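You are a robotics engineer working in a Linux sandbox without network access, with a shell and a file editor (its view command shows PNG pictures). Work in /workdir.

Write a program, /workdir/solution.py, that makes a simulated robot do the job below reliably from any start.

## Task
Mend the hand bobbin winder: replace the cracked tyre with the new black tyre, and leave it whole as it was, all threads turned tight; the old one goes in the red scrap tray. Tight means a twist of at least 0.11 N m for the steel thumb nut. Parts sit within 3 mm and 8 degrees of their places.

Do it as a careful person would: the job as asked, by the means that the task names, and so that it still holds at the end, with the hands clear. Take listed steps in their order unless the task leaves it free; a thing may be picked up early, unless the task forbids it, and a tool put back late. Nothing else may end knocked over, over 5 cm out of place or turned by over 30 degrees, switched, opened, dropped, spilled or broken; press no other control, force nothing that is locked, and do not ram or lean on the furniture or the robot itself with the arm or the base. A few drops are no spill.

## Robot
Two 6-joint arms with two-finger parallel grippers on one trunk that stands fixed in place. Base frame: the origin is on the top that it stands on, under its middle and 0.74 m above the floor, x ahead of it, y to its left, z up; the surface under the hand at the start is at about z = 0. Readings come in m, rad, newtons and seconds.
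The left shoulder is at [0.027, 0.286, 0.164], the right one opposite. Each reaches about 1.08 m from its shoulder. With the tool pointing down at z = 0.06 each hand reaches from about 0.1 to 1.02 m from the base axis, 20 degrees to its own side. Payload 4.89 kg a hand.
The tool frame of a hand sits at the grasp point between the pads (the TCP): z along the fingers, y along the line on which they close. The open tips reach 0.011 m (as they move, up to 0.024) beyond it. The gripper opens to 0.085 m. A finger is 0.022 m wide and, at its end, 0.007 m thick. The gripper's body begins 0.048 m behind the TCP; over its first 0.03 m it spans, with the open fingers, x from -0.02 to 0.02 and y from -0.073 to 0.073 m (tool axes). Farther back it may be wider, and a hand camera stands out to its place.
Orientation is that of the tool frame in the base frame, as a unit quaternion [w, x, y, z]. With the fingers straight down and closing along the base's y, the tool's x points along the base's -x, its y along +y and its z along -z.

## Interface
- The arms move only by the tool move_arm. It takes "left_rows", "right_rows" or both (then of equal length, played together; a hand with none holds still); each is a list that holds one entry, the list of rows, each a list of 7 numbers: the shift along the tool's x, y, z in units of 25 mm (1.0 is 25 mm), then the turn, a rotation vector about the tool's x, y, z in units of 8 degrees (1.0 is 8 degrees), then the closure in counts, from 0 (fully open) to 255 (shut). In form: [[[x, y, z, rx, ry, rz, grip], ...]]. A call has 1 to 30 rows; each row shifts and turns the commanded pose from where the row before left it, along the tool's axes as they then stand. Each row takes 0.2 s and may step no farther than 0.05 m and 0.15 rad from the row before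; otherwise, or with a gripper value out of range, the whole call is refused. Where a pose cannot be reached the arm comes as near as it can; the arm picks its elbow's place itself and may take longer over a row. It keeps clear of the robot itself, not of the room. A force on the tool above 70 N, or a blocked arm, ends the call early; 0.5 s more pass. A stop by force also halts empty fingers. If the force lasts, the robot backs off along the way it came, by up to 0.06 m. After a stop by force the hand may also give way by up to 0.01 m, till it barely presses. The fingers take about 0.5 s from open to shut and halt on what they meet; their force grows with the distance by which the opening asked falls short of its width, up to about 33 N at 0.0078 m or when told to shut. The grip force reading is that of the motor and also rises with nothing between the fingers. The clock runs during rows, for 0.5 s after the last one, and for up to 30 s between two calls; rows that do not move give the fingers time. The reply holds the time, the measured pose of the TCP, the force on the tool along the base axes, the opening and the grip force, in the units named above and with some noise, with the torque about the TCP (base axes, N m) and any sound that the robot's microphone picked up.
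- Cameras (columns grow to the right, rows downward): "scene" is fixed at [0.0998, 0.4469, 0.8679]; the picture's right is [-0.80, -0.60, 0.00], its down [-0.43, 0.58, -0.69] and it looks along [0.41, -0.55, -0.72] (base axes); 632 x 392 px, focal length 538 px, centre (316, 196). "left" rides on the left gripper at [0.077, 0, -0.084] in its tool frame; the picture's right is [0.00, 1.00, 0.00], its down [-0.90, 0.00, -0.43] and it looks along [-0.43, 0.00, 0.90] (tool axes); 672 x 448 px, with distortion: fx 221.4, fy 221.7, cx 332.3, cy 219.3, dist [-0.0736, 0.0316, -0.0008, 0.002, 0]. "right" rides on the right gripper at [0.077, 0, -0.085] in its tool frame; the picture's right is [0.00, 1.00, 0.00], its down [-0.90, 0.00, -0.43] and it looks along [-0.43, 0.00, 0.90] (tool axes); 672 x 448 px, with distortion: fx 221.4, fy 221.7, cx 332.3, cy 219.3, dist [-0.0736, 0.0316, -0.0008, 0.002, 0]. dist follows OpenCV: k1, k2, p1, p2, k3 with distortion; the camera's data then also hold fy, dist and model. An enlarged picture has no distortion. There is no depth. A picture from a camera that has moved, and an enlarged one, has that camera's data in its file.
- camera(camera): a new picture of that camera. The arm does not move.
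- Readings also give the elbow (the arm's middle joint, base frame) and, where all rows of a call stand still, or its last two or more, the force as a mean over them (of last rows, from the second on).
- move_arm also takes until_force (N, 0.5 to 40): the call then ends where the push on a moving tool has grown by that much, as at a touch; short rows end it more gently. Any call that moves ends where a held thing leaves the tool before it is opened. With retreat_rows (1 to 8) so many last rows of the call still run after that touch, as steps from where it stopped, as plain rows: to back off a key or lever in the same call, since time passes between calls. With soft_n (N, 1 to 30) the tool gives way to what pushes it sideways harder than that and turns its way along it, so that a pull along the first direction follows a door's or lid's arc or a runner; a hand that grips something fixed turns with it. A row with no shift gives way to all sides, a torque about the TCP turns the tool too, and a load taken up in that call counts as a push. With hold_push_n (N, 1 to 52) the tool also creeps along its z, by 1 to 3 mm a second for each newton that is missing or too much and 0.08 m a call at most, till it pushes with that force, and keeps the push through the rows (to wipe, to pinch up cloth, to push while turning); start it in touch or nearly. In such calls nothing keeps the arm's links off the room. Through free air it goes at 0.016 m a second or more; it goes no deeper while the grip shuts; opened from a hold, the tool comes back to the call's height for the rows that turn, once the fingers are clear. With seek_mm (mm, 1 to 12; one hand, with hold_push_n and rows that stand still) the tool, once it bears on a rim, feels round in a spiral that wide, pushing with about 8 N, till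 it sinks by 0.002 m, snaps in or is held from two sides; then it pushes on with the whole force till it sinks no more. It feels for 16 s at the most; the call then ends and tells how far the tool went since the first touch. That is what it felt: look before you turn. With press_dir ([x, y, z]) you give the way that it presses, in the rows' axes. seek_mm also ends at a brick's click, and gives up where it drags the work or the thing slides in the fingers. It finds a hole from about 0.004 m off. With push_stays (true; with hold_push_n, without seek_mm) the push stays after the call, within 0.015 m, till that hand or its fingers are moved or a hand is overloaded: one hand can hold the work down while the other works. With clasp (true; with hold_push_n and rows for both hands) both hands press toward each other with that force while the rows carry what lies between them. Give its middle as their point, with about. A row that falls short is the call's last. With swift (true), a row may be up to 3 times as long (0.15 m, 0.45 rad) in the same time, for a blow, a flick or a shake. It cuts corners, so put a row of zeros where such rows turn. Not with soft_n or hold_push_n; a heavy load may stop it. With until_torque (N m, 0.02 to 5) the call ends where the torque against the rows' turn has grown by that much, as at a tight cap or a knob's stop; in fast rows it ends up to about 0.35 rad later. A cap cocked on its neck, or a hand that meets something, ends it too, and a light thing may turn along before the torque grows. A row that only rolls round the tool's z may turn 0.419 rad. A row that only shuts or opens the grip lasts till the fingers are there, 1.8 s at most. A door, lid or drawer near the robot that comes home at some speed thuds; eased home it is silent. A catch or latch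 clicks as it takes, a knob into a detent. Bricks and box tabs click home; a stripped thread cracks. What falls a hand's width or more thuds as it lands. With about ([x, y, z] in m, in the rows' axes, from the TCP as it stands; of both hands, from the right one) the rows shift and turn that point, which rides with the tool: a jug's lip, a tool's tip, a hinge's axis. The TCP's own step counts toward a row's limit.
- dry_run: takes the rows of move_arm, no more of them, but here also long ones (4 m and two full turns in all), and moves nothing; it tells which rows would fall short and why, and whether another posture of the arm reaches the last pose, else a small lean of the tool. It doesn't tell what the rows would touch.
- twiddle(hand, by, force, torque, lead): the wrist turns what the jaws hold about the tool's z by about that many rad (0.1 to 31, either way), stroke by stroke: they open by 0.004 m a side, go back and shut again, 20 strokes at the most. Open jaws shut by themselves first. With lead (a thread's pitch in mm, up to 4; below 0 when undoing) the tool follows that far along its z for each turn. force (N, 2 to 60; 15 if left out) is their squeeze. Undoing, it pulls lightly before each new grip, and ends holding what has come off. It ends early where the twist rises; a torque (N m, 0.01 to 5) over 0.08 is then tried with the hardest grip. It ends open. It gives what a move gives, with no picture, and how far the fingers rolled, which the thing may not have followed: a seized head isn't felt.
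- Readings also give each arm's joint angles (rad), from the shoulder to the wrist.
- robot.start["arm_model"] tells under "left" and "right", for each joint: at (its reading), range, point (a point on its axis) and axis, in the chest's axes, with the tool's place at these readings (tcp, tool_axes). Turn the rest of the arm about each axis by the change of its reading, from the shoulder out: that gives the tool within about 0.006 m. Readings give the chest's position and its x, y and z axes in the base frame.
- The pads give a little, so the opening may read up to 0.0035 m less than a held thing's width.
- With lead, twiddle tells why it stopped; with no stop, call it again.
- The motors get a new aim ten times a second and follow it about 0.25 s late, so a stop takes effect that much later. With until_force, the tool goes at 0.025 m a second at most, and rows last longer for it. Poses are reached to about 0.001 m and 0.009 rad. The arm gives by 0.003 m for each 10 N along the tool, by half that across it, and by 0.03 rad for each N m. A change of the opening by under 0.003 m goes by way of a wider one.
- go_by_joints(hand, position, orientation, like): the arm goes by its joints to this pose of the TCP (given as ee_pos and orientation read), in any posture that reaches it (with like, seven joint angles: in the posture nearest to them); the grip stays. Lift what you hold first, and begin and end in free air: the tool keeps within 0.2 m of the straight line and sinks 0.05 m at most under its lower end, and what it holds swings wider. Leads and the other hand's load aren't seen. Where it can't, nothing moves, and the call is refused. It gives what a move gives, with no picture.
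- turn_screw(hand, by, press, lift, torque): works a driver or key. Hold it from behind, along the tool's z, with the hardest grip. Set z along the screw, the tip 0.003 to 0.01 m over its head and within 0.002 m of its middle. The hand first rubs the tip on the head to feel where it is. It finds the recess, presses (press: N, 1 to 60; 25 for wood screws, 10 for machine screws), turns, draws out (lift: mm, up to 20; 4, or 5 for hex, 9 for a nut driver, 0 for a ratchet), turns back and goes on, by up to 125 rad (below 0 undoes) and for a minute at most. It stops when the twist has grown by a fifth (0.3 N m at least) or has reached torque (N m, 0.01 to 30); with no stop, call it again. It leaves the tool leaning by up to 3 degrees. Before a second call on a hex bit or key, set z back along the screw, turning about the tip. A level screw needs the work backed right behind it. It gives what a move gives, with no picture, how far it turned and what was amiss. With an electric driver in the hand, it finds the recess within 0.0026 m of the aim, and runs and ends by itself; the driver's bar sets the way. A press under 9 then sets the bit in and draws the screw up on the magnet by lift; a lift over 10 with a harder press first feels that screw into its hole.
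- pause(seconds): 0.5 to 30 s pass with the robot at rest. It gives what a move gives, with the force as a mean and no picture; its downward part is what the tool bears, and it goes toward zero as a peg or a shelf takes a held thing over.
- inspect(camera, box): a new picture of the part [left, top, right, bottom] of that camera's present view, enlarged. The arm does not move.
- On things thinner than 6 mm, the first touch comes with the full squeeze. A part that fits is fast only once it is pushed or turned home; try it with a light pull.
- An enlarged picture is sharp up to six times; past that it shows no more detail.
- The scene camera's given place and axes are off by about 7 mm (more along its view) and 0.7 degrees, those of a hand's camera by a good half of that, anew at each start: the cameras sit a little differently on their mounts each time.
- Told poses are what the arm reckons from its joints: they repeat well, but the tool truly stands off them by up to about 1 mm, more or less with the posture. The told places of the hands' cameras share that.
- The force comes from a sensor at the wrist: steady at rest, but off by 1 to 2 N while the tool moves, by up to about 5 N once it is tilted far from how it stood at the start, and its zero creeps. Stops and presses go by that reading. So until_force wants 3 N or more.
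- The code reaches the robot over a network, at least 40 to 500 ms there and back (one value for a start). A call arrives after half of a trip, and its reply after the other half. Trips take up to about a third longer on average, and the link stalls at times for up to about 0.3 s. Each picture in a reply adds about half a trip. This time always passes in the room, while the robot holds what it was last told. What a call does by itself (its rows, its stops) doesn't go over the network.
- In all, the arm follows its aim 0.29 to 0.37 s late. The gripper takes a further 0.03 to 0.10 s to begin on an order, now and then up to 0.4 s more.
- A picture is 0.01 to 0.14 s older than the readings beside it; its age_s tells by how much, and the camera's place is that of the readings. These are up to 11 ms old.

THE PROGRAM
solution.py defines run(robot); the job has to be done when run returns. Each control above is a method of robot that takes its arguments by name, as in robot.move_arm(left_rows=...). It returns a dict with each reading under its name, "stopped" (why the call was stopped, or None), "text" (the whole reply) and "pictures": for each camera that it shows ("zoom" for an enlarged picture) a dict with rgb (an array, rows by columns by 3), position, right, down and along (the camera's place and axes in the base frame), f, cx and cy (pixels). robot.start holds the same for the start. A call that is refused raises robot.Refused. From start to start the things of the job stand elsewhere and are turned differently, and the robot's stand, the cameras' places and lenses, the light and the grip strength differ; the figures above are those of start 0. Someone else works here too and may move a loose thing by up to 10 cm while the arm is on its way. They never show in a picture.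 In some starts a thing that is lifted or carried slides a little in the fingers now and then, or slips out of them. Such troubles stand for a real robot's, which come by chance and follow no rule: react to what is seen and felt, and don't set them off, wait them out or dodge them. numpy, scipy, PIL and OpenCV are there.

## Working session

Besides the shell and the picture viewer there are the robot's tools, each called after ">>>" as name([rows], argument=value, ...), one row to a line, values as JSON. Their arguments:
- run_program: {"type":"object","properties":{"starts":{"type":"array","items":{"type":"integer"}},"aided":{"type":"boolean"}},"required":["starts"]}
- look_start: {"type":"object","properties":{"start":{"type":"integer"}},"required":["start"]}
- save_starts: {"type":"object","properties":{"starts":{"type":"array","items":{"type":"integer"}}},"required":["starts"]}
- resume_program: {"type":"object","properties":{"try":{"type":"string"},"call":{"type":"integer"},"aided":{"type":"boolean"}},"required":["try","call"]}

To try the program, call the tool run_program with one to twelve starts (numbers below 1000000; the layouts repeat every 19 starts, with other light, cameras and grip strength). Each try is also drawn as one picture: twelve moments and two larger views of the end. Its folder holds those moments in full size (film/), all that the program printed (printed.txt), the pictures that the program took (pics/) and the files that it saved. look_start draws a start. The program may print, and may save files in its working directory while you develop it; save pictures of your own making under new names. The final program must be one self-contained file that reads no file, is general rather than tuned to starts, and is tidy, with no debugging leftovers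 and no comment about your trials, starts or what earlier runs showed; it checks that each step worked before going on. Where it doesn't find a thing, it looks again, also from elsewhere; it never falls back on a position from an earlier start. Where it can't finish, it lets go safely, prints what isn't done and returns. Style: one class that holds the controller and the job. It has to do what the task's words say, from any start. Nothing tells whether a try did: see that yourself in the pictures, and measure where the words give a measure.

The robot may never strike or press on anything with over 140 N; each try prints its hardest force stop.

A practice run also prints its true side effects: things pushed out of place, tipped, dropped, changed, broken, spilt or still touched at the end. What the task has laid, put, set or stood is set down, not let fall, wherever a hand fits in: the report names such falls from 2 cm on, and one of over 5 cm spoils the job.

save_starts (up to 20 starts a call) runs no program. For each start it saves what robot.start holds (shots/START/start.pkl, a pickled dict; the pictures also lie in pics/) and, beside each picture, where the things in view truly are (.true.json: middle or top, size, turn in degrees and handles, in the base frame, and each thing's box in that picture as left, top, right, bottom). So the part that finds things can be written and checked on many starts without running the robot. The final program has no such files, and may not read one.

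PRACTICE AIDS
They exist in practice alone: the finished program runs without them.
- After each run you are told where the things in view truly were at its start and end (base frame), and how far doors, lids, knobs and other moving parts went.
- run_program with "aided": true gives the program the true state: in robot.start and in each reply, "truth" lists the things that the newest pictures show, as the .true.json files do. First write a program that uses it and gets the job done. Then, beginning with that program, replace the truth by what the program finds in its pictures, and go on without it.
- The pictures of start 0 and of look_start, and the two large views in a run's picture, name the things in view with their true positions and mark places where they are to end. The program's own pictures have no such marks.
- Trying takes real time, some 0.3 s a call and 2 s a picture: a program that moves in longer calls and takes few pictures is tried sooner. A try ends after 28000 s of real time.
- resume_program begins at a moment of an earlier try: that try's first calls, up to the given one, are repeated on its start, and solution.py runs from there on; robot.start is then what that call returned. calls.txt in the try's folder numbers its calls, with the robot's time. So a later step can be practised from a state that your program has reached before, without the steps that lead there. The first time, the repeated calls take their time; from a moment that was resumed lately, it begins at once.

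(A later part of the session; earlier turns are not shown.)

View /workdir/pics/ov0.png

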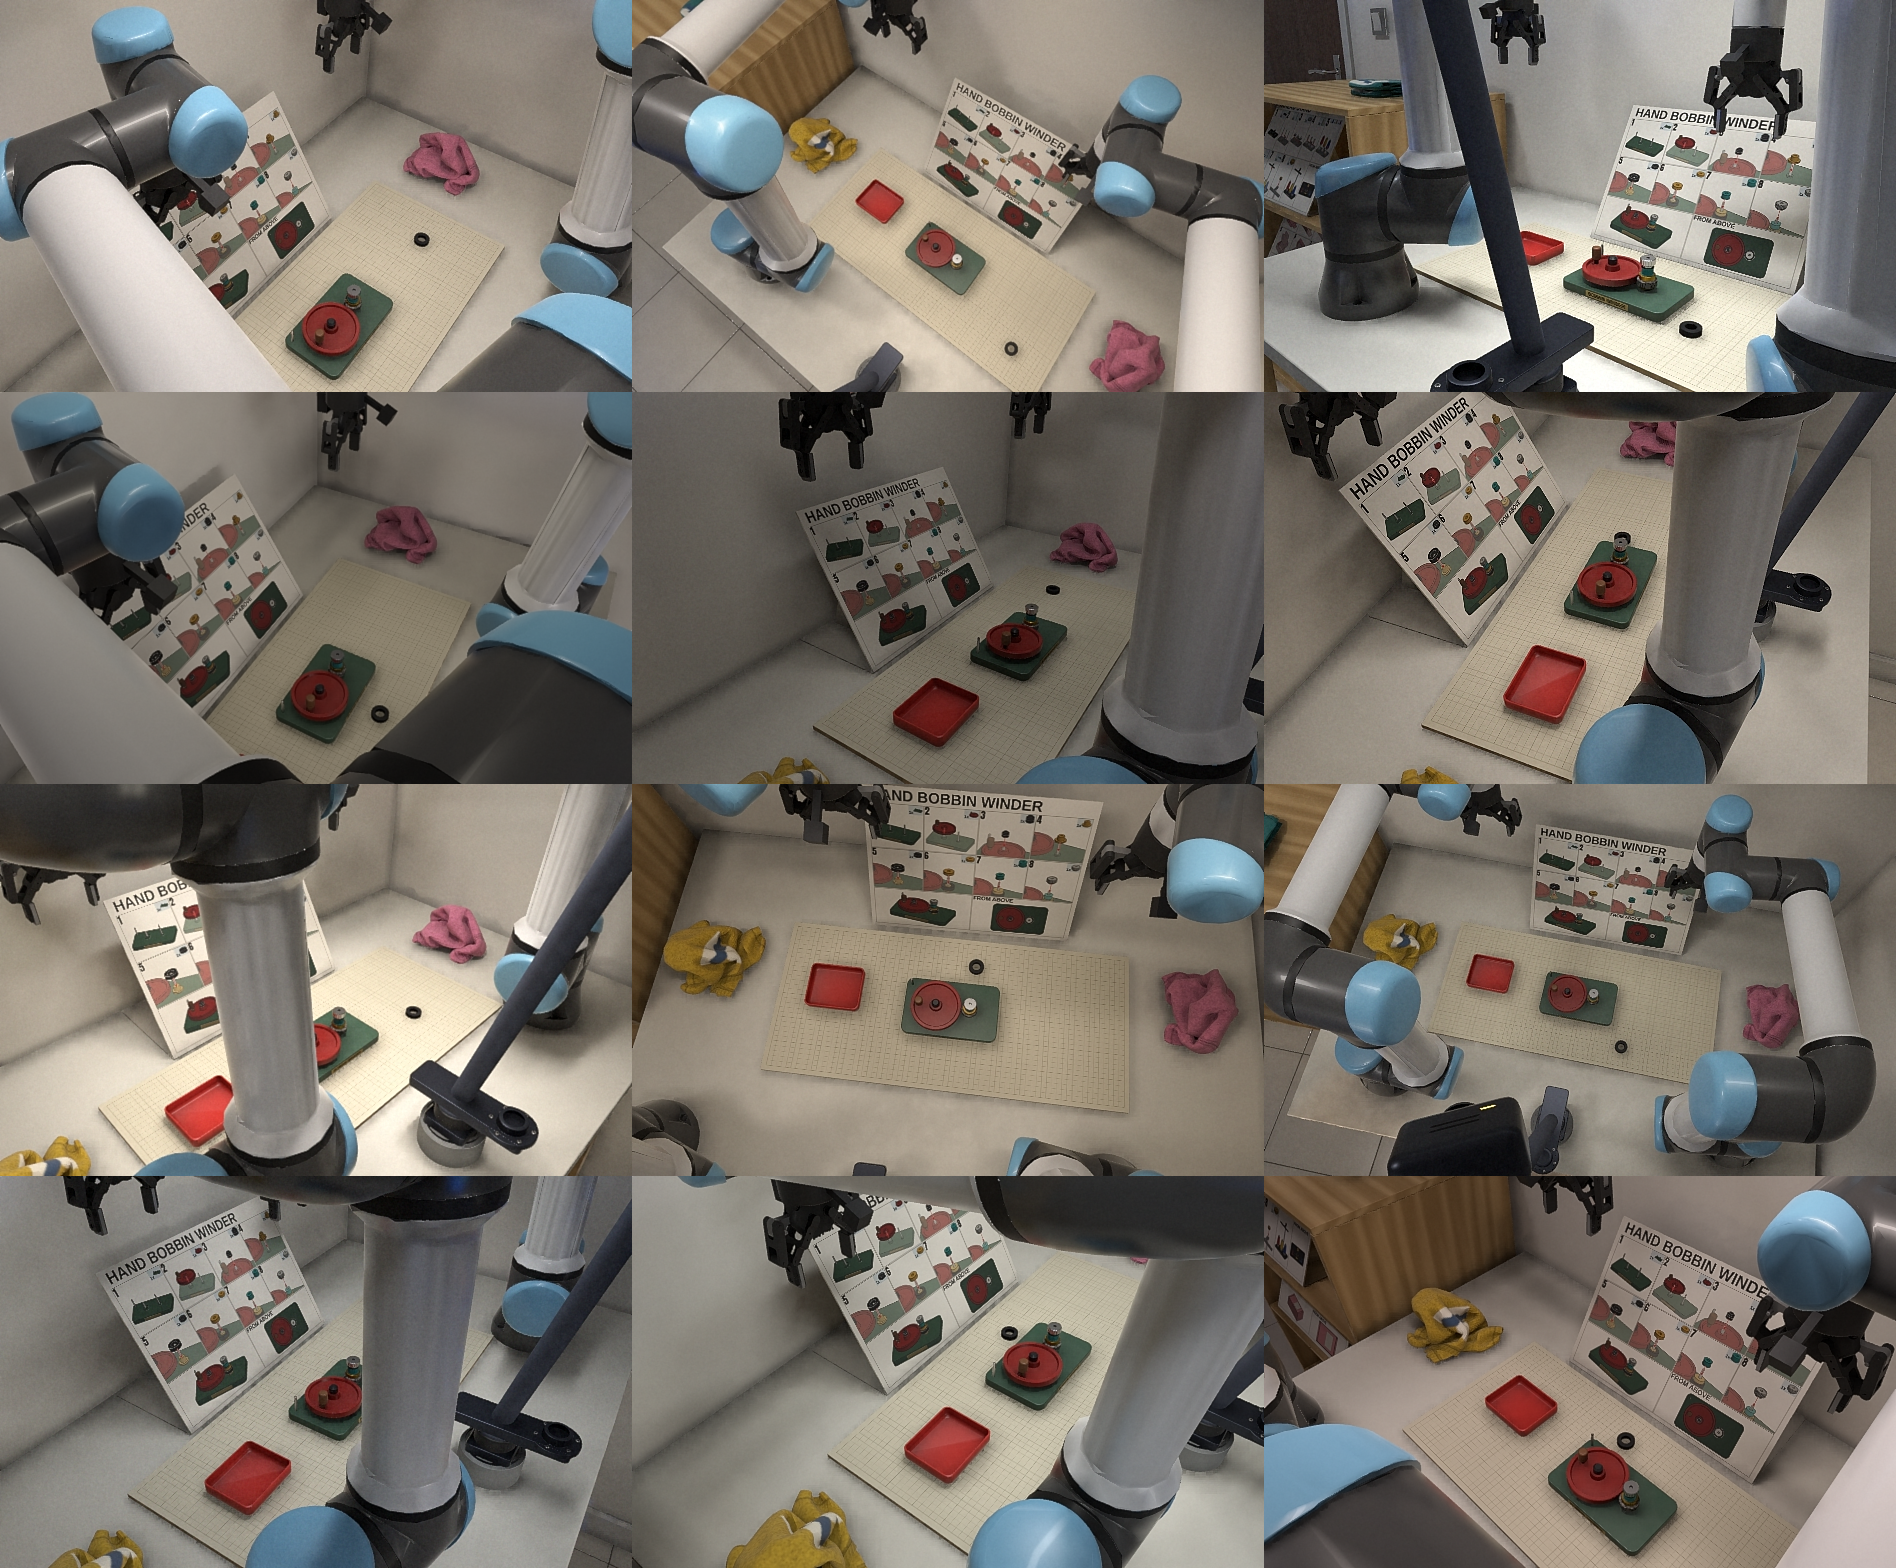

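View /workdir/pics/ov1.png

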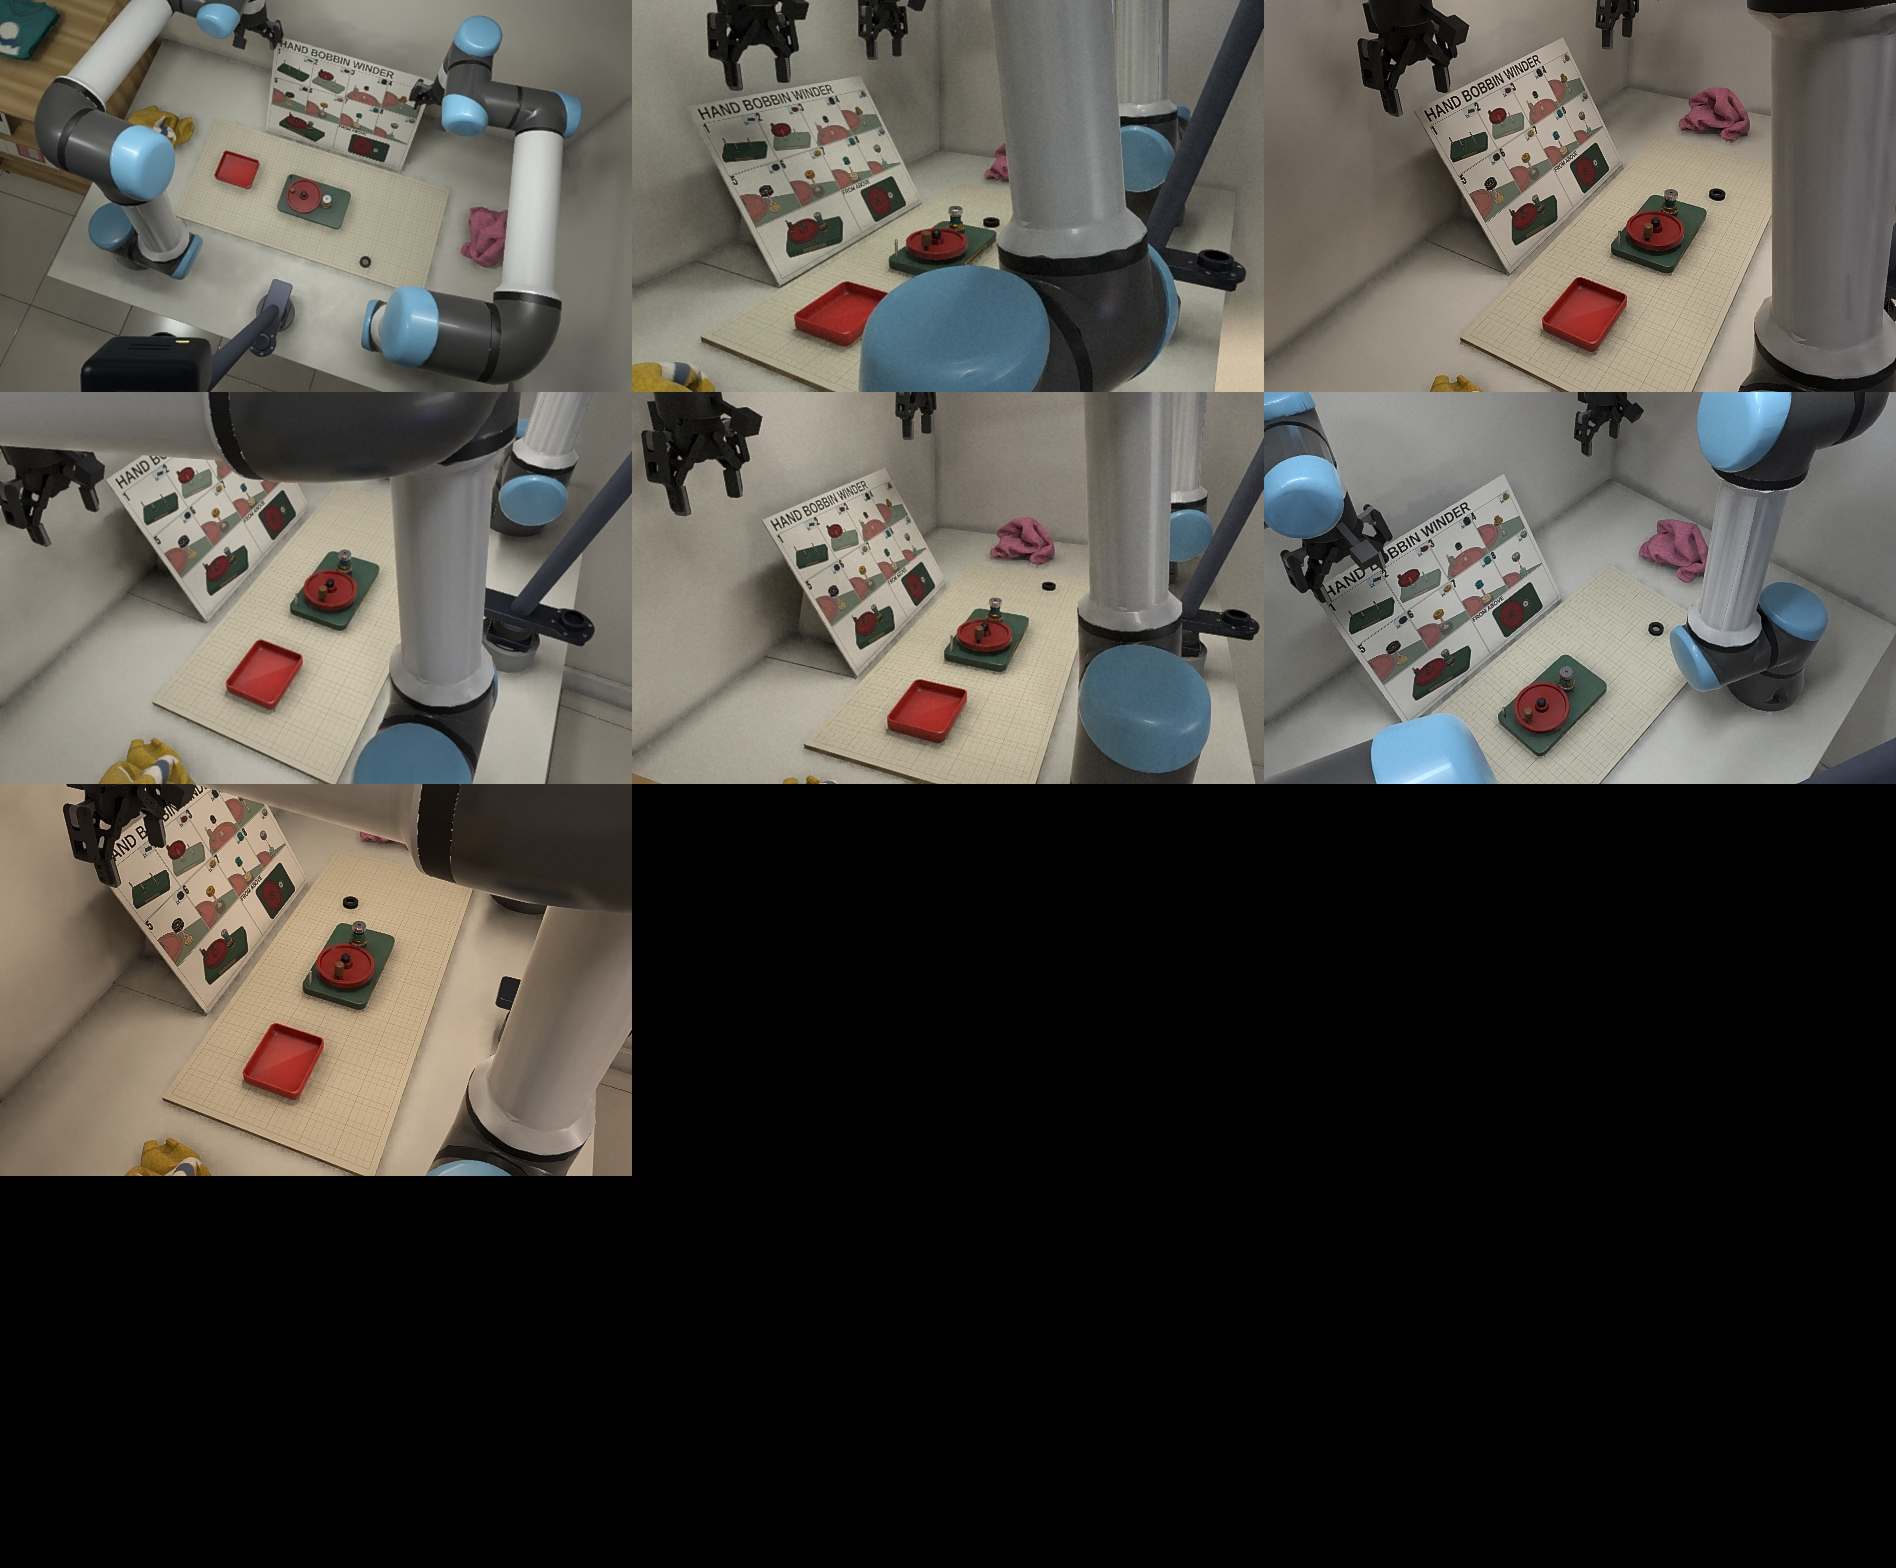

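```bash
cd /workdir; cat > ov.py <<'E'
import json,pickle,glob
import numpy as np
for s in range(19):
    T={}
    for c in ['scene','left','right']:
        for t in json.load(open(f'shots/{s}/pics/000_{c}.true.json'))['things']:
            T[t['name']]=t
    d=pickle.load(open(f'shots/{s}/start.pkl','rb'))
    g=lambda n: T[n]['centre'] if n in T else None
    n=np.array(g('steel thumb nut'))
    print(s,'nut',g('steel thumb nut'),T['steel thumb nut']['yaw'],'wheel',g('drive wheel'),T['drive wheel']['yaw'],'tyre',g('black tyre'),None if g('black tyre') is None else np.round(np.array(g('black tyre'))-n,3)[:2],'tray',g('red scrap tray'),'L',d['left_ee_pos'],'R',d['right_ee_pos'],d['right_orientation'], [k for k in T if k not in ('drive wheel','black tyre','brass flange','teal bobbin','axle cap','steel thumb nut','cracked tyre','scrap','hand winder leaflet','red scrap tray','pink baby t-shirt','hand winder base','cream project board','yellow baby t-shirt')])
    p=d['pictures']['right']; print('      ',p['f'],p['fy'],p['cx'],p['cy'],p['dist'],p['rgb'].shape, np.round(p['position']-d['right_ee_pos'],4),p['along'])
E
python3 ov.py; python3 -c "import cv2,scipy,numpy;print(cv2.__version__,scipy.__version__,numpy.__version__)"
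```

```text
0 nut [0.373, -0.036, 0.073] -90.0 wheel [0.373, 0.03, 0.054] -90.0 tyre [0.356, -0.264, 0.014] [-0.017 -0.228] tray [0.393, 0.24, 0.02] L [0.5368, 0.1633, 0.3181] R [0.6298, -0.3467, 0.2984] [0.0, 0.0, 1.0, 0.0] []
       221.4 221.7 332.3 219.3 [-0.0736  0.0316 -0.0008  0.002   0.    ] (448, 672, 3) [-0.0773  0.0007  0.0848] [ 4.299e-01  5.000e-04 -9.029e-01]
1 nut [0.323, 0.014, 0.073] -90.0 wheel [0.323, 0.08, 0.054] -90.0 tyre [0.238, -0.21, 0.014] [-0.085 -0.224] tray [0.343, 0.29, 0.02] L [0.6175, 0.4014, 0.323] R [0.5412, -0.1479, 0.3077] [0.0, 0.0, 1.0, 0.0] []
       221.4 221.7 332.3 219.3 [-0.0736  0.0316 -0.0008  0.002   0.    ] (448, 672, 3) [-0.0778  0.0007  0.085 ] [ 4.296e-01 -8.000e-04 -9.030e-01]
2 nut [0.323, 0.064, 0.073] -90.0 wheel [0.323, 0.13, 0.054] -90.0 tyre [0.277, -0.038, 0.014] [-0.046 -0.102] tray [0.343, 0.34, 0.02] L [0.5299, 0.5442, 0.3579] R [0.4743, -0.0168, 0.2699] [0.0, 0.0, 1.0, 0.0] []
       221.4 221.7 332.3 219.3 [-0.0736  0.0316 -0.0008  0.002   0.    ] (448, 672, 3) [-0.0767  0.0007  0.0847] [ 4.287e-01 -5.000e-04 -9.034e-01]
3 nut [0.373, -0.136, 0.073] -90.0 wheel [0.373, -0.07, 0.054] -90.0 tyre [0.27, -0.102, 0.014] [-0.103  0.034] tray [0.393, 0.14, 0.02] L [0.5455, 0.1314, 0.3082] R [0.5147, -0.4296, 0.2957] [0.0, 0.0, 1.0, 0.0] []
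       221.4 221.7 332.3 219.3 [-0.0736  0.0316 -0.0008  0.002   0.    ] (448, 672, 3) [-0.0766 -0.0007  0.085 ] [ 4.299e-01 -5.000e-04 -9.028e-01]
4 nut [0.323, -0.086, 0.073] -90.0 wheel [0.323, -0.02, 0.054] -90.0 tyre [0.365, -0.3, 0.014] [ 0.042 -0.214] tray [0.343, 0.19, 0.02] L [0.5336, 0.1727, 0.3556] R [0.4629, -0.3174, 0.3545] [0.001, 0.0, 1.0, 0.0] []
       221.4 221.7 332.3 219.3 [-0.0736  0.0316 -0.0008  0.002   0.    ] (448, 672, 3) [-0.0772  0.0007  0.0847] [ 0.4307 -0.0013 -0.9025]
5 nut [0.223, -0.036, 0.073] -90.0 wheel [0.223, 0.03, 0.054] -90.0 tyre [0.246, -0.126, 0.014] [ 0.023 -0.09 ] tray [0.243, 0.24, 0.02] L [0.5311, 0.1825, 0.3074] R [0.5181, -0.2154, 0.2685] [0.0, 0.0, 1.0, 0.0] []
       221.4 221.7 332.3 219.3 [-0.0736  0.0316 -0.0008  0.002   0.    ] (448, 672, 3) [-0.0768  0.0011  0.0848] [ 0.4298  0.0011 -0.9029]
6 nut [0.273, -0.036, 0.073] -90.0 wheel [0.273, 0.03, 0.054] -90.0 tyre [0.221, -0.2, 0.014] [-0.052 -0.164] tray [0.293, 0.24, 0.02] L [0.5839, 0.2759, 0.281] R [0.5169, -0.2183, 0.3045] [0.0, 0.0, 1.0, 0.0] []
       221.4 221.7 332.3 219.3 [-0.0736  0.0316 -0.0008  0.002   0.    ] (448, 672, 3) [-0.0777  0.0003  0.0845] [ 4.293e-01 -6.000e-04 -9.032e-01]
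7 nut [0.373, -0.136, 0.073] -90.0 wheel [0.373, -0.07, 0.054] -90.0 tyre [0.472, -0.142, 0.014] [ 0.099 -0.006] tray [0.393, 0.14, 0.02] L [0.5547, 0.083, 0.3397] R [0.5011, -0.3509, 0.3364] [0.0, 0.0, 1.0, 0.0] []
       221.4 221.7 332.3 219.3 [-0.0736  0.0316 -0.0008  0.002   0.    ] (448, 672, 3) [-0.076   0.0001  0.0848] [ 4.306e-01  5.000e-04 -9.026e-01]
8 nut [0.323, -0.036, 0.073] -90.0 wheel [0.323, 0.03, 0.054] -90.0 tyre [0.22, -0.129, 0.014] [-0.103 -0.093] tray [0.343, 0.24, 0.02] L [0.5545, 0.2509, 0.3581] R [0.5169, -0.22, 0.2877] [0.0, 0.0, 1.0, -0.001] []
       221.4 221.7 332.3 219.3 [-0.0736  0.0316 -0.0008  0.002   0.    ] (448, 672, 3) [-0.0739 -0.0003  0.0801] [ 0.4296 -0.002  -0.903 ]
9 nut [0.273, -0.036, 0.073] -90.0 wheel [0.273, 0.03, 0.054] -90.0 tyre [0.195, -0.272, 0.014] [-0.078 -0.236] tray [0.293, 0.24, 0.02] L [0.5321, 0.1781, 0.3599] R [0.5246, -0.2, 0.2534] [-0.001, 0.001, 1.0, 0.0] []
       221.4 221.7 332.3 219.3 [-0.0736  0.0316 -0.0008  0.002   0.    ] (448, 672, 3) [-0.076  -0.0002  0.0849] [ 0.4275 -0.002  -0.904 ]
10 nut [0.273, -0.036, 0.073] -90.0 wheel [0.273, 0.03, 0.054] -90.0 tyre [0.362, -0.041, 0.014] [ 0.089 -0.005] tray [0.293, 0.24, 0.02] L [0.5049, 0.245, 0.2593] R [0.5564, -0.2606, 0.3572] [0.0, 0.0, 1.0, 0.0] []
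       221.4 221.7 332.3 219.3 [-0.0736  0.0316 -0.0008  0.002   0.    ] (448, 672, 3) [-0.0771  0.0006  0.0846] [ 4.306e-01  7.000e-04 -9.025e-01]
11 nut [0.373, -0.136, 0.073] -90.0 wheel [0.373, -0.07, 0.054] -90.0 tyre [0.47, -0.047, 0.014] [0.097 0.089] tray [0.393, 0.14, 0.02] L [0.5403, 0.1515, 0.3397] R [0.4935, -0.2677, 0.3187] [0.0, 0.001, 1.0, 0.0] []
       221.4 221.7 332.3 219.3 [-0.0736  0.0316 -0.0008  0.002   0.    ] (448, 672, 3) [-0.0777 -0.0001  0.0847] [ 0.4322 -0.001  -0.9018]
12 nut [0.323, -0.036, 0.073] -90.0 wheel [0.323, 0.03, 0.054] -90.0 tyre [0.204, -0.187, 0.014] [-0.119 -0.151] tray [0.343, 0.24, 0.02] L [0.6192, 0.2562, 0.2597] R [0.5118, -0.2302, 0.3533] [0.0, 0.0, 1.0, 0.0] []
       221.4 221.7 332.3 219.3 [-0.0736  0.0316 -0.0008  0.002   0.    ] (448, 672, 3) [-0.0772 -0.0005  0.0847] [ 4.300e-01 -2.000e-04 -9.029e-01]
13 nut [0.323, -0.086, 0.073] -90.0 wheel [0.323, -0.02, 0.054] -90.0 tyre [0.307, -0.204, 0.014] [-0.016 -0.118] tray [0.343, 0.19, 0.02] L [0.5522, 0.0993, 0.3046] R [0.6022, -0.2945, 0.3118] [0.0, 0.0, 1.0, 0.0] []
       221.4 221.7 332.3 219.3 [-0.0736  0.0316 -0.0008  0.002   0.    ] (448, 672, 3) [-0.0763 -0.0005  0.0849] [ 0.4316  0.0013 -0.9021]
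14 nut [0.323, -0.086, 0.073] -90.0 wheel [0.323, -0.02, 0.054] -90.0 tyre [0.272, -0.221, 0.014] [-0.051 -0.135] tray [0.343, 0.19, 0.02] L [0.606, 0.1894, 0.3085] R [0.537, -0.2906, 0.2723] [0.0, 0.0, 1.0, 0.0] []
       221.4 221.7 332.3 219.3 [-0.0736  0.0316 -0.0008  0.002   0.    ] (448, 672, 3) [-0.0769 -0.0008  0.0845] [ 4.302e-01 -2.000e-04 -9.027e-01]
15 nut [0.323, -0.036, 0.073] -90.0 wheel [0.323, 0.03, 0.054] -90.0 tyre [0.246, -0.224, 0.014] [-0.077 -0.188] tray [0.343, 0.24, 0.02] L [0.6183, 0.29, 0.2721] R [0.5189, -0.213, 0.3515] [0.0, 0.0, 1.0, 0.0] []
       221.4 221.7 332.3 219.3 [-0.0736  0.0316 -0.0008  0.002   0.    ] (448, 672, 3) [-0.0779  0.      0.0846] [ 4.300e-01 -4.000e-04 -9.028e-01]
16 nut [0.323, 0.014, 0.073] -90.0 wheel [0.323, 0.08, 0.054] -90.0 tyre [0.265, -0.23, 0.014] [-0.058 -0.244] tray [0.343, 0.29, 0.02] L [0.624, 0.3554, 0.334] R [0.5441, -0.1369, 0.3579] [0.0, 0.0, 1.0, 0.0] []
       221.4 221.7 332.3 219.3 [-0.0736  0.0316 -0.0008  0.002   0.    ] (448, 672, 3) [-0.0763  0.0006  0.085 ] [ 4.286e-01 -1.000e-04 -9.035e-01]
17 nut [0.323, -0.136, 0.073] -90.0 wheel [0.323, -0.07, 0.054] -90.0 tyre [0.283, -0.371, 0.014] [-0.04  -0.235] tray [0.343, 0.14, 0.02] L [0.5562, 0.0702, 0.3277] R [0.5857, -0.5395, 0.2546] [0.001, 0.0, 1.0, 0.0] ['winder pulley']
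       221.4 221.7 332.3 219.3 [-0.0736  0.0316 -0.0008  0.002   0.    ] (448, 672, 3) [-0.0777 -0.0002  0.0847] [ 4.308e-01  5.000e-04 -9.025e-01]
18 nut [0.323, -0.086, 0.073] -90.0 wheel [0.323, -0.02, 0.054] -90.0 tyre [0.385, -0.225, 0.014] [ 0.062 -0.139] tray [0.343, 0.19, 0.02] L [0.5276, 0.1901, 0.3285] R [0.5954, -0.384, 0.3087] [0.0, -0.001, 1.0, -0.001] []
       221.4 221.7 332.3 219.3 [-0.0736  0.0316 -0.0008  0.002   0.    ] (448, 672, 3) [-0.0771  0.0007  0.0848] [ 4.300e-01 -8.000e-04 -9.029e-01]
4.12.0 1.16.1 2.3.5
```

```bash
cd /workdir; cat > lib0.py <<'E'
import numpy as np, cv2, pickle
from scipy.spatial.transform import Rotation as Rot
def qR(q): return Rot.from_quat([q[1],q[2],q[3],q[0]]).as_matrix()
DOWN=np.diag([-1.,1,-1])
def rz(a): return Rot.from_euler('z',a,degrees=True).as_matrix()
def ry(a): return Rot.from_euler('y',a,degrees=True).as_matrix()
def rx(a): return Rot.from_euler('x',a,degrees=True).as_matrix()
class C:
    def __init__(s,robot):
        s.r=robot; s.last=robot.start; s.grip={'left':0,'right':0}; s.n=0
    def pose(s,h='right'):
        return np.array(s.last[h+'_ee_pos'],float),qR(s.last[h+'_orientation'])
    def show(s,tag,h='right'):
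        l=s.last
        print(tag,'t',l.get('time_s'),'p',l[h+'_ee_pos'],'q',l[h+'_orientation'],'F',l[h+'_ft_force'],'T',l[h+'_ft_torque'],'gap',l[h+'_finger_gap'],'ff',l[h+'_finger_force'],'stop',l['stopped'],list(l.get('pictures',{})))
    def go(s,p,R=None,h='right',step=0.03,astep=0.12,grip=None,tail=0,**kw):
        p0,R0=s.pose(h)
        if R is None: R=R0
        if grip is not None: s.grip[h]=grip
        p=np.array(p,float)
        rv=Rot.from_matrix(R0.T@R).as_rotvec()
        n=max(1,int(np.ceil(max(np.linalg.norm(p-p0)/step,np.linalg.norm(rv)/astep))))
        rows=[];Rc=R0
        for i in range(n):
            rows.append([*(Rc.T@(p-p0)/n/0.025),*(rv/n/np.radians(8)),s.grip[h]])
            Rc=Rc@Rot.from_rotvec(rv/n).as_matrix()
        rows+= [[0,0,0,0,0,0,s.grip[h]]]*tail
        rows=[[float(v) for v in r] for r in rows]
        for i in range(0,len(rows),30):
            s.last=s.r.move_arm(**{h+'_rows':[rows[i:i+30]]},**kw)
            if s.last['stopped']: break
        return s.last
    def hold(s,g,n=3,h='right',**kw):
        s.grip[h]=g
        s.last=s.r.move_arm(**{h+'_rows':[[[0,0,0,0,0,0,g]]*n]},**kw); return s.last
    def cam(s,c='right'):
        return s.r.camera(camera=c)['pictures'][c]
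    def zoom(s,box,c='right'):
        return s.r.inspect(camera=c,box=[int(round(b)) for b in box])['pictures']['zoom']
    def zoom_at(s,P,half,c='right',pic=None):
        pic=pic or s.cam(c)
        u,v=project(pic,P)
        return s.zoom([u-half*1.5,v-half,u+half*1.5,v+half],c)
def project(pic,P):
    d=np.array(P,float)-pic['position']
    x,y=d@pic['right']/(d@pic['along']),d@pic['down']/(d@pic['along'])
    if pic.get('dist') is not None:
        k1,k2,p1,p2,k3=pic['dist']; r2=x*x+y*y; g=1+k1*r2+k2*r2**2+k3*r2**3
        x,y=x*g+2*p1*x*y+p2*(r2+2*x*x),y*g+p1*(r2+2*y*y)+2*p2*x*y
    return np.array([pic['cx']+pic['f']*x,pic['cy']+pic.get('fy',pic['f'])*y])
E
cat > exp1.py <<'E'
def run(robot):
    c=C(robot)
    T={t['name']:t for t in robot.start['truth']} if isinstance(robot.start['truth'],list) else robot.start['truth']
    print(T.keys())
    nut=np.array([0.373,-0.036,0.073])
    c.go([0.42,-0.2,0.3],DOWN); c.show('a'); print(c.last['text']); print(c.last.keys())
    c.go([0.38,0.4,0.33],DOWN,h='left'); c.show('l','left')
    c.go([0.45,0.0,0.2],ry(-30)@DOWN); c.show('b')
    p=c.cam()
    z=c.zoom([120,20,552,308]); print({k:(v if k!='rgb' else v.shape) for k,v in z.items()})
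    c.go([0.373,-0.036,0.13],DOWN); c.show('c')
    c.zoom_at(nut-[0,0,0.015],45)
    c.go([0.373,-0.036,0.13],rz(90)@DOWN); c.show('d')
    c.zoom_at(nut-[0,0,0.015],45)
    c.go([0.373,-0.06,0.11],rz(90)@ry(-35)@DOWN); c.show('e')
    c.zoom_at(nut-[0,0,0.015],45)
    c.go([0.356,-0.264,0.11],DOWN); c.show('f')
    c.go([0.356,-0.264,0.04],DOWN); c.show('f')
    c.zoom_at([0.356,-0.264,0.014],45)
E
cat lib0.py exp1.py > solution.py
```

```text
(no output)
```

>>> run_program(starts=[0], aided=true)

```text
start 0: the program ran to its end; ended at 23 s after 18 calls; force stops 0; side effects: none; picture: runs/002_start0/film.png
truly, at the start (base frame, m): drive wheel middle [0.373, 0.03, 0.054], turned -90.0 degrees; black tyre middle [0.356, -0.264, 0.014], turned -54.0 degrees; brass flange middle [0.373, -0.036, 0.05], turned -90.0 degrees; teal bobbin middle [0.373, -0.036, 0.059], turned -90.0 degrees; axle cap middle [0.373, 0.03, 0.058], turned -90.0 degrees; steel thumb nut middle [0.373, -0.036, 0.073], turned -90.0 degrees; cracked tyre middle [0.373, -0.037, 0.04], turned -90.0 degrees; scrap top [0.393, 0.24, 0.013], turned -90.0 degrees; hand winder leaflet middle [0.641, 0.0, 0.133], turned -90.0 degrees; red scrap tray middle [0.393, 0.24, 0.02], turned -90.0 degrees; pink baby t-shirt middle [0.427, -0.497, 0.033], its own corners (two of the hem, then the upper outer ends) [[0.461, -0.473, 0.007], [0.477, -0.539, 0.002], [0.463, -0.559, 0.001], [0.359, -0.442, 0.001]], the middle of its top edge [0.447, -0.535, 0.041], 21% lying open; hand winder base middle [0.373, 0.0, 0.043], turned -90.0 degrees; cream project board middle [0.373, 0.0, 0.005], turned -90.0 degrees
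truly, at the end (base frame, m): drive wheel middle [0.373, 0.03, 0.054], turned -90.0 degrees; winder pulley middle [0.373, -0.036, 0.038], turned -90.0 degrees; black tyre middle [0.356, -0.264, 0.014], turned -54.0 degrees; brass flange middle [0.373, -0.036, 0.05], turned -90.0 degrees; teal bobbin middle [0.373, -0.036, 0.059], turned -90.0 degrees; axle cap middle [0.373, 0.03, 0.058], turned -90.0 degrees; steel thumb nut middle [0.373, -0.036, 0.073], turned -90.0 degrees; cracked tyre middle [0.373, -0.037, 0.04], turned -90.0 degrees; scrap top [0.393, 0.24, 0.013], turned -90.0 degrees; pink baby t-shirt middle [0.427, -0.497, 0.033], its own corners (two of the hem, then the upper outer ends) [[0.461, -0.473, 0.007], [0.477, -0.539, 0.002], [0.463, -0.559, 0.001], [0.359, -0.442, 0.001]], the middle of its top edge [0.447, -0.535, 0.041], 21% lying open; hand winder base middle [0.373, 0.0, 0.043], turned -90.0 degrees; cream project board middle [0.373, 0.0, 0.005], turned -90.0 degrees; yellow baby t-shirt middle [0.426, 0.504, 0.032], its own corners (two of the hem, then the upper outer ends) [[0.479, 0.538, 0.002], [0.443, 0.513, 0.002], [0.351, 0.553, 0.006], [0.472, 0.414, 0.001]], the middle of its top edge [0.35, 0.456, 0.008], 24% lying open; red scrap tray middle [0.393, 0.24, 0.02], turned -90.0 degrees; hand winder leaflet middle [0.641, 0.0, 0.133], turned -90.0 degrees
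 0.0851 ff 0.1 stop None []
time_s: 2.6
left_ee_pos: [0.5368, 0.1633, 0.318]
left_orientation: [0.0, 0.0, 1.0, 0.0]
left_ft_force: [-0.4, -0.3, 0.4]
left_ft_torque: [0.04, -0.06, 0.0]
left_finger_gap: 0.0851
left_finger_force: 0.1
left_joint angles: [0.244, 0.08, 0.0, 1.562, 1.641, 1.571, 0.244]
left_elbow: [0.091, 0.405, 0.5879]
right_ee_pos: [0.4198, -0.2001, 0.3004]
right_orientation: [0.001, 0.0, 1.0, -0.001]
right_ft_force: [1.0, 0.1, 0.1]
right_ft_torque: [-0.01, 0.15, -0.01]
right_finger_gap: 0.0851
right_finger_force: 0.1
right_joint angles: [0.227, -0.213, 0.0, 1.88, 1.667, 1.573, 0.227]
right_elbow: [-0.029, -0.4331, 0.5789]
right joints allow a turn about the tool's z of: [2.793, -3.142]
chest position: [-0.0002, -0.0001, 0.1639]
chest axes: [[1.0, 0.0, 0.0], [0.0, 1.0, 0.0], [0.0, 0.0, 1.0]]
dict_keys(['stopped', 'text', 'time_s', 'left_ee_pos', 'left_orientation', 'left_ft_force', 'left_ft_torque', 'left_finger_gap', 'left_finger_force', 'left_joint angles', 'left_elbow', 'right_ee_pos', 'right_orientation', 'right_ft_force', 'right_ft_torque', 'right_finger_gap', 'right_finger_force', 'right_joint angles', 'right_elbow', "right joints allow a turn about the tool's z of", 'chest position', 'chest axes', 'truth', 'pictures'])
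l t 5.4 p [0.3792, 0.3995, 0.3304] q [0.001, 0.0, 1.0, -0.001] F [0.8, -0.2, 1.2] T [0.06, 0.11, 0.0] gap 0.0851 ff 0.1 stop None []
b t 7.8 p [0.4501, -0.0001, 0.2001] q [0.259, 0.002, 0.966, -0.001] F [0.7, -1.9, 0.3] T [0.26, 0.08, 0.12] gap 0.0851 ff 0.1 stop None []
{'position': array([0.3407, 0.0011, 0.2346]), 'right': array([ 1.e-03,  1.e+00, -1.e-04]), 'down': array([ 5.658e-01, -5.000e-04,  8.245e-01]), 'along': array([ 8.245e-01, -8.000e-04, -5.659e-01]), 'f': 329.4, 'cx': 332.5, 'cy': 308.5, 'age_s': 0.05, 'rgb': (448, 672, 3)}
c t 10.1 p [0.3727, -0.0364, 0.1302] q [0.002, -0.002, 1.0, 0.002] F [0.2, 0.3, 0.3] T [-0.04, 0.05, 0.0] gap 0.0851 ff 0.1 stop None []
d t 14.2 p [0.3731, -0.0361, 0.1296] q [-0.003, -0.707, 0.707, 0.0] F [0.3, -0.1, 0.2] T [-0.01, 0.05, 0.01] gap 0.0851 ff 0.1 stop None []
e t 16.6 p [0.3732, -0.0595, 0.1101] q [-0.211, 0.676, -0.674, -0.211] F [0.4, -0.1, -0.3] T [0.0, 0.03, 0.06] gap 0.0851 ff 0.0 stop None []
f t 20.6 p [0.355, -0.2644, 0.1095] q [-0.001, 0.003, 1.0, 0.003] F [0.4, 0.5, -0.1] T [-0.07, 0.08, -0.02] gap 0.0851 ff 0.1 stop None []
f t 22.1 p [0.3567, -0.264, 0.0402] q [-0.001, -0.002, 1.0, -0.001] F [0.3, 0.4, 0.1] T [-0.08, 0.05, 0.02] gap 0.0851 ff 0.1 stop None []
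```

```bash
cd /workdir; ls -R runs/002_start0; cat runs/002_start0/calls.txt; head -5 runs/002_start0/printed.txt; cat runs/002_start0/pics/*zoom.json | head -3
```

```text
runs/002_start0:
calls.txt
film
film.png
pics
printed.txt
solution.py

runs/002_start0/film:
00_0s.png
01_0s.png
02_5s.png
03_5s.png
04_5s.png
05_14s.png
06_14s.png
07_21s.png
08_21s.png
09_21s.png
10_23s.png
11_23s.png

runs/002_start0/pics:
000_left.json
000_left.png
000_right.json
000_right.png
000_scene.json
000_scene.png
005_right.json
005_right.png
006_zoom.json
006_zoom.png
008_right.json
008_right.png
009_zoom.json
009_zoom.png
012_right.json
012_right.png
013_zoom.json
013_zoom.png
015_right.json
015_right.png
016_zoom.json
016_zoom.png
020_right.json
020_right.png
021_zoom.json
021_zoom.png
1 2.6 s move_arm
2 5.4 s move_arm
3 7.8 s move_arm
4 8.0 s camera
5 8.2 s inspect
6 10.1 s move_arm
7 10.2 s camera
8 10.4 s inspect
9 14.2 s move_arm
10 14.3 s camera
11 14.6 s inspect
12 16.6 s move_arm
13 16.8 s camera
14 17.0 s inspect
15 20.6 s move_arm
16 22.1 s move_arm
17 22.3 s camera
18 22.5 s inspect
dict_keys(['drive wheel', 'black tyre', 'brass flange', 'teal bobbin', 'axle cap', 'steel thumb nut', 'cracked tyre', 'scrap', 'hand winder leaflet', 'red scrap tray', 'pink baby t-shirt', 'hand winder base', 'cream project board'])
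a t 2.6 p [0.4198, -0.2001, 0.3004] q [0.001, 0.0, 1.0, -0.001] F [1.0, 0.1, 0.1] T [-0.01, 0.15, -0.01] gap 0.0851 ff 0.1 stop None []
time_s: 2.6
left_ee_pos: [0.5368, 0.1633, 0.318]
left_orientation: [0.0, 0.0, 1.0, 0.0]
{"position": [0.3407, 0.0011, 0.2346], "right": [0.001, 1.0, -0.0001], "down": [0.5658, -0.0005, 0.8245], "along": [0.8245, -0.0008, -0.5659], "f": 329.4, "cx": 332.5, "cy": 308.5, "age_s": 0.05}{"position": [0.2949, -0.0361, 0.2147], "right": [-0.0063, 1.0, 0.0027], "down": [0.9018, 0.0045, 0.432], "along": [0.432, 0.0052, -0.9018], "f": 1090.5, "cx": 340.9, "cy": 205.1, "age_s": 0.052}{"position": [0.3728, -0.1116, 0.2144], "right": [-1.0, -0.0018, 0.0041], "down": [0.0, 0.9043, 0.4271], "along": [-0.0044, 0.4271, -0.9043], "f": 1090.5, "cx": 340.9, "cy": 214.9, "age_s": 0.022}{"position": [0.373, -0.1701, 0.136], "right": [-1.0, -0.0033, 0.001], "down": [-0.0007, 0.4969, 0.8678], "along": [-0.0033, 0.8678, -0.4969], "f": 1091.0, "cx": 340.5, "cy": 230.4, "age_s": 0.041}{"position": [0.2792, -0.2632, 0.1244], "right": [-0.0051, 1.0, -0.0027], "down": [0.9031, 0.0057, 0.4293], "along": [0.4293, -0.0004, -0.9031], "f": 1083.5, "cx": 346.1, "cy": 41.0, "age_s": 0.039}
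```

View /workdir/runs/002_start0/pics/006_zoom.png

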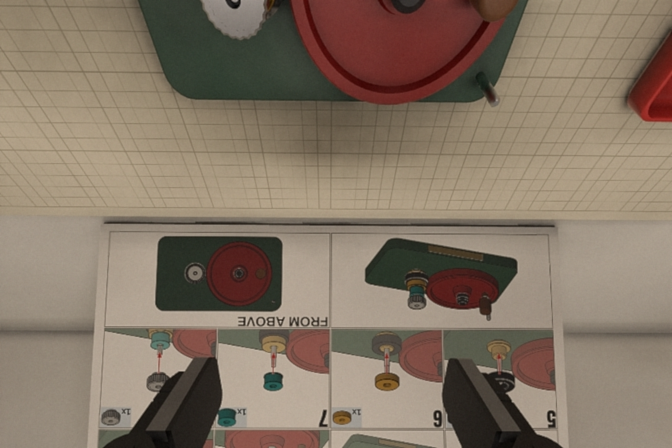

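View /workdir/runs/002_start0/pics/009_zoom.png

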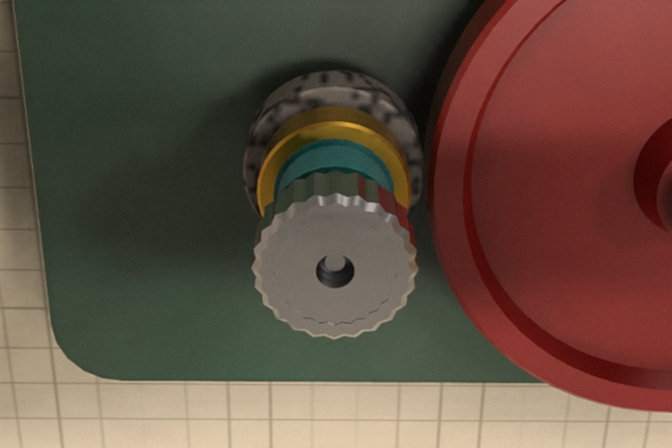

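View /workdir/runs/002_start0/pics/016_zoom.png

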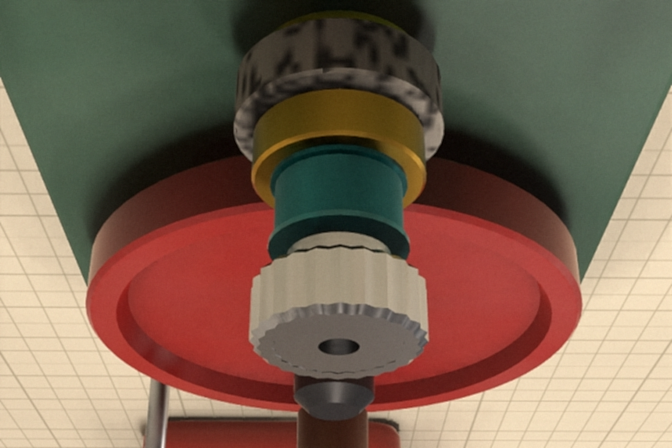

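View /workdir/runs/002_start0/pics/021_zoom.png

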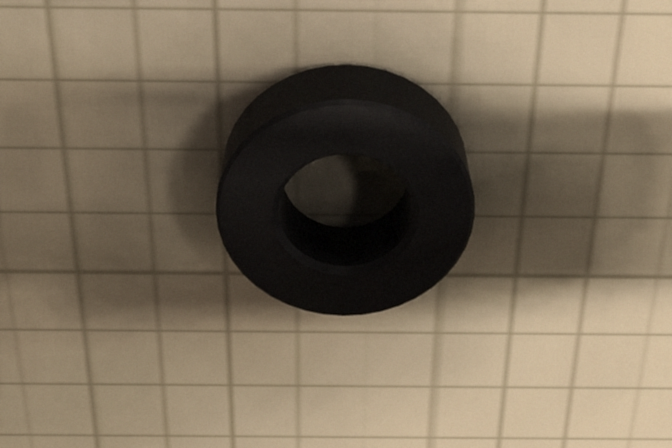

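View /workdir/runs/002_start0/film.png

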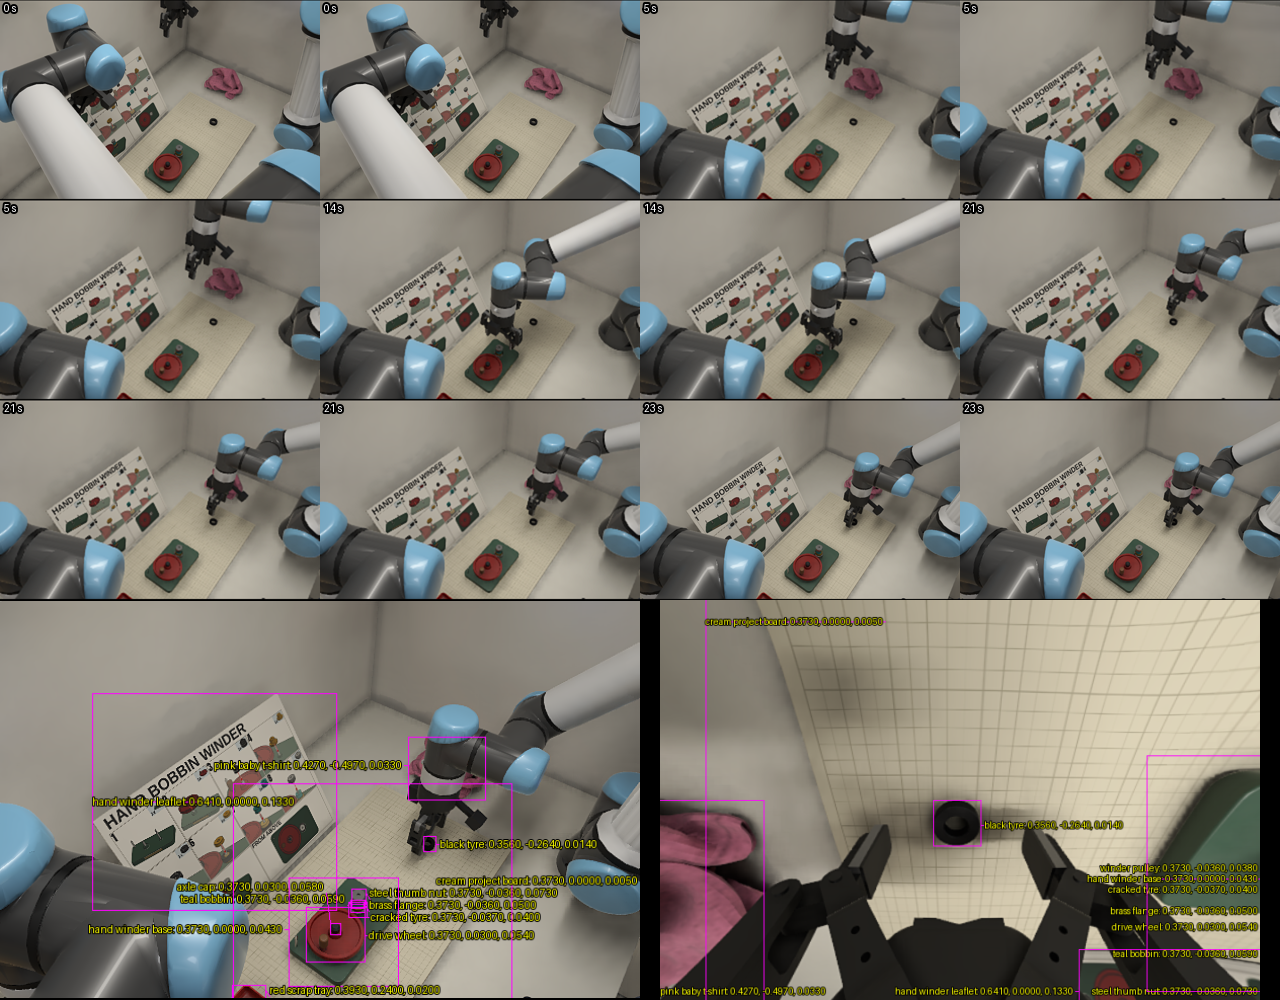

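```bash
cd /workdir; cat > exp2.py <<'E'
def run(robot):
    c=C(robot)
    nut=np.array([0.373,-0.036,0.073])
    c.go([0.42,-0.2,0.3],DOWN); c.show('a')
    c.go([0.38,0.4,0.33],DOWN,h='left'); c.show('l','left')
    c.go([0.45,0.0,0.27],ry(-35)@DOWN); c.show('b')
    p=c.cam()
    for y in (-0.1,0.1):
        for (x,z) in ((0.59,0.12),(0.62,0.19)):
            c.zoom_at([x,y,z],40,pic=p)
    # tip length
    c.go([0.35,-0.18,0.12],rz(90)@DOWN)
    for g in (0,100,160,190,255):
        c.go([0.35,-0.18,0.045],rz(90)@DOWN,grip=g,tail=4); c.show('g%d'%g)
        c.go([0.35,-0.18,0.01],step=0.002,until_force=4); c.show('touch')
        c.last=robot.pause(seconds=0.5); c.show('pause')
        c.hold(g); c.show('hold')
    c.go([0.35,-0.18,0.13],rz(90)@DOWN,grip=130)
    c.go([0.373,-0.036,0.13],rz(90)@DOWN,tail=2); c.show('over')
    c.go([0.373,-0.036,0.094],rz(90)@DOWN,step=0.01,tail=2); c.show('at')
    c.zoom_at(nut,45)
    c.last=robot.twiddle(hand='right',by=-31,force=30,lead=-1.0); print(c.last['text']); print(c.last.keys())
    c.zoom_at(nut,45)
E
cat lib0.py exp2.py > solution.py
```

```text
(no output)
```

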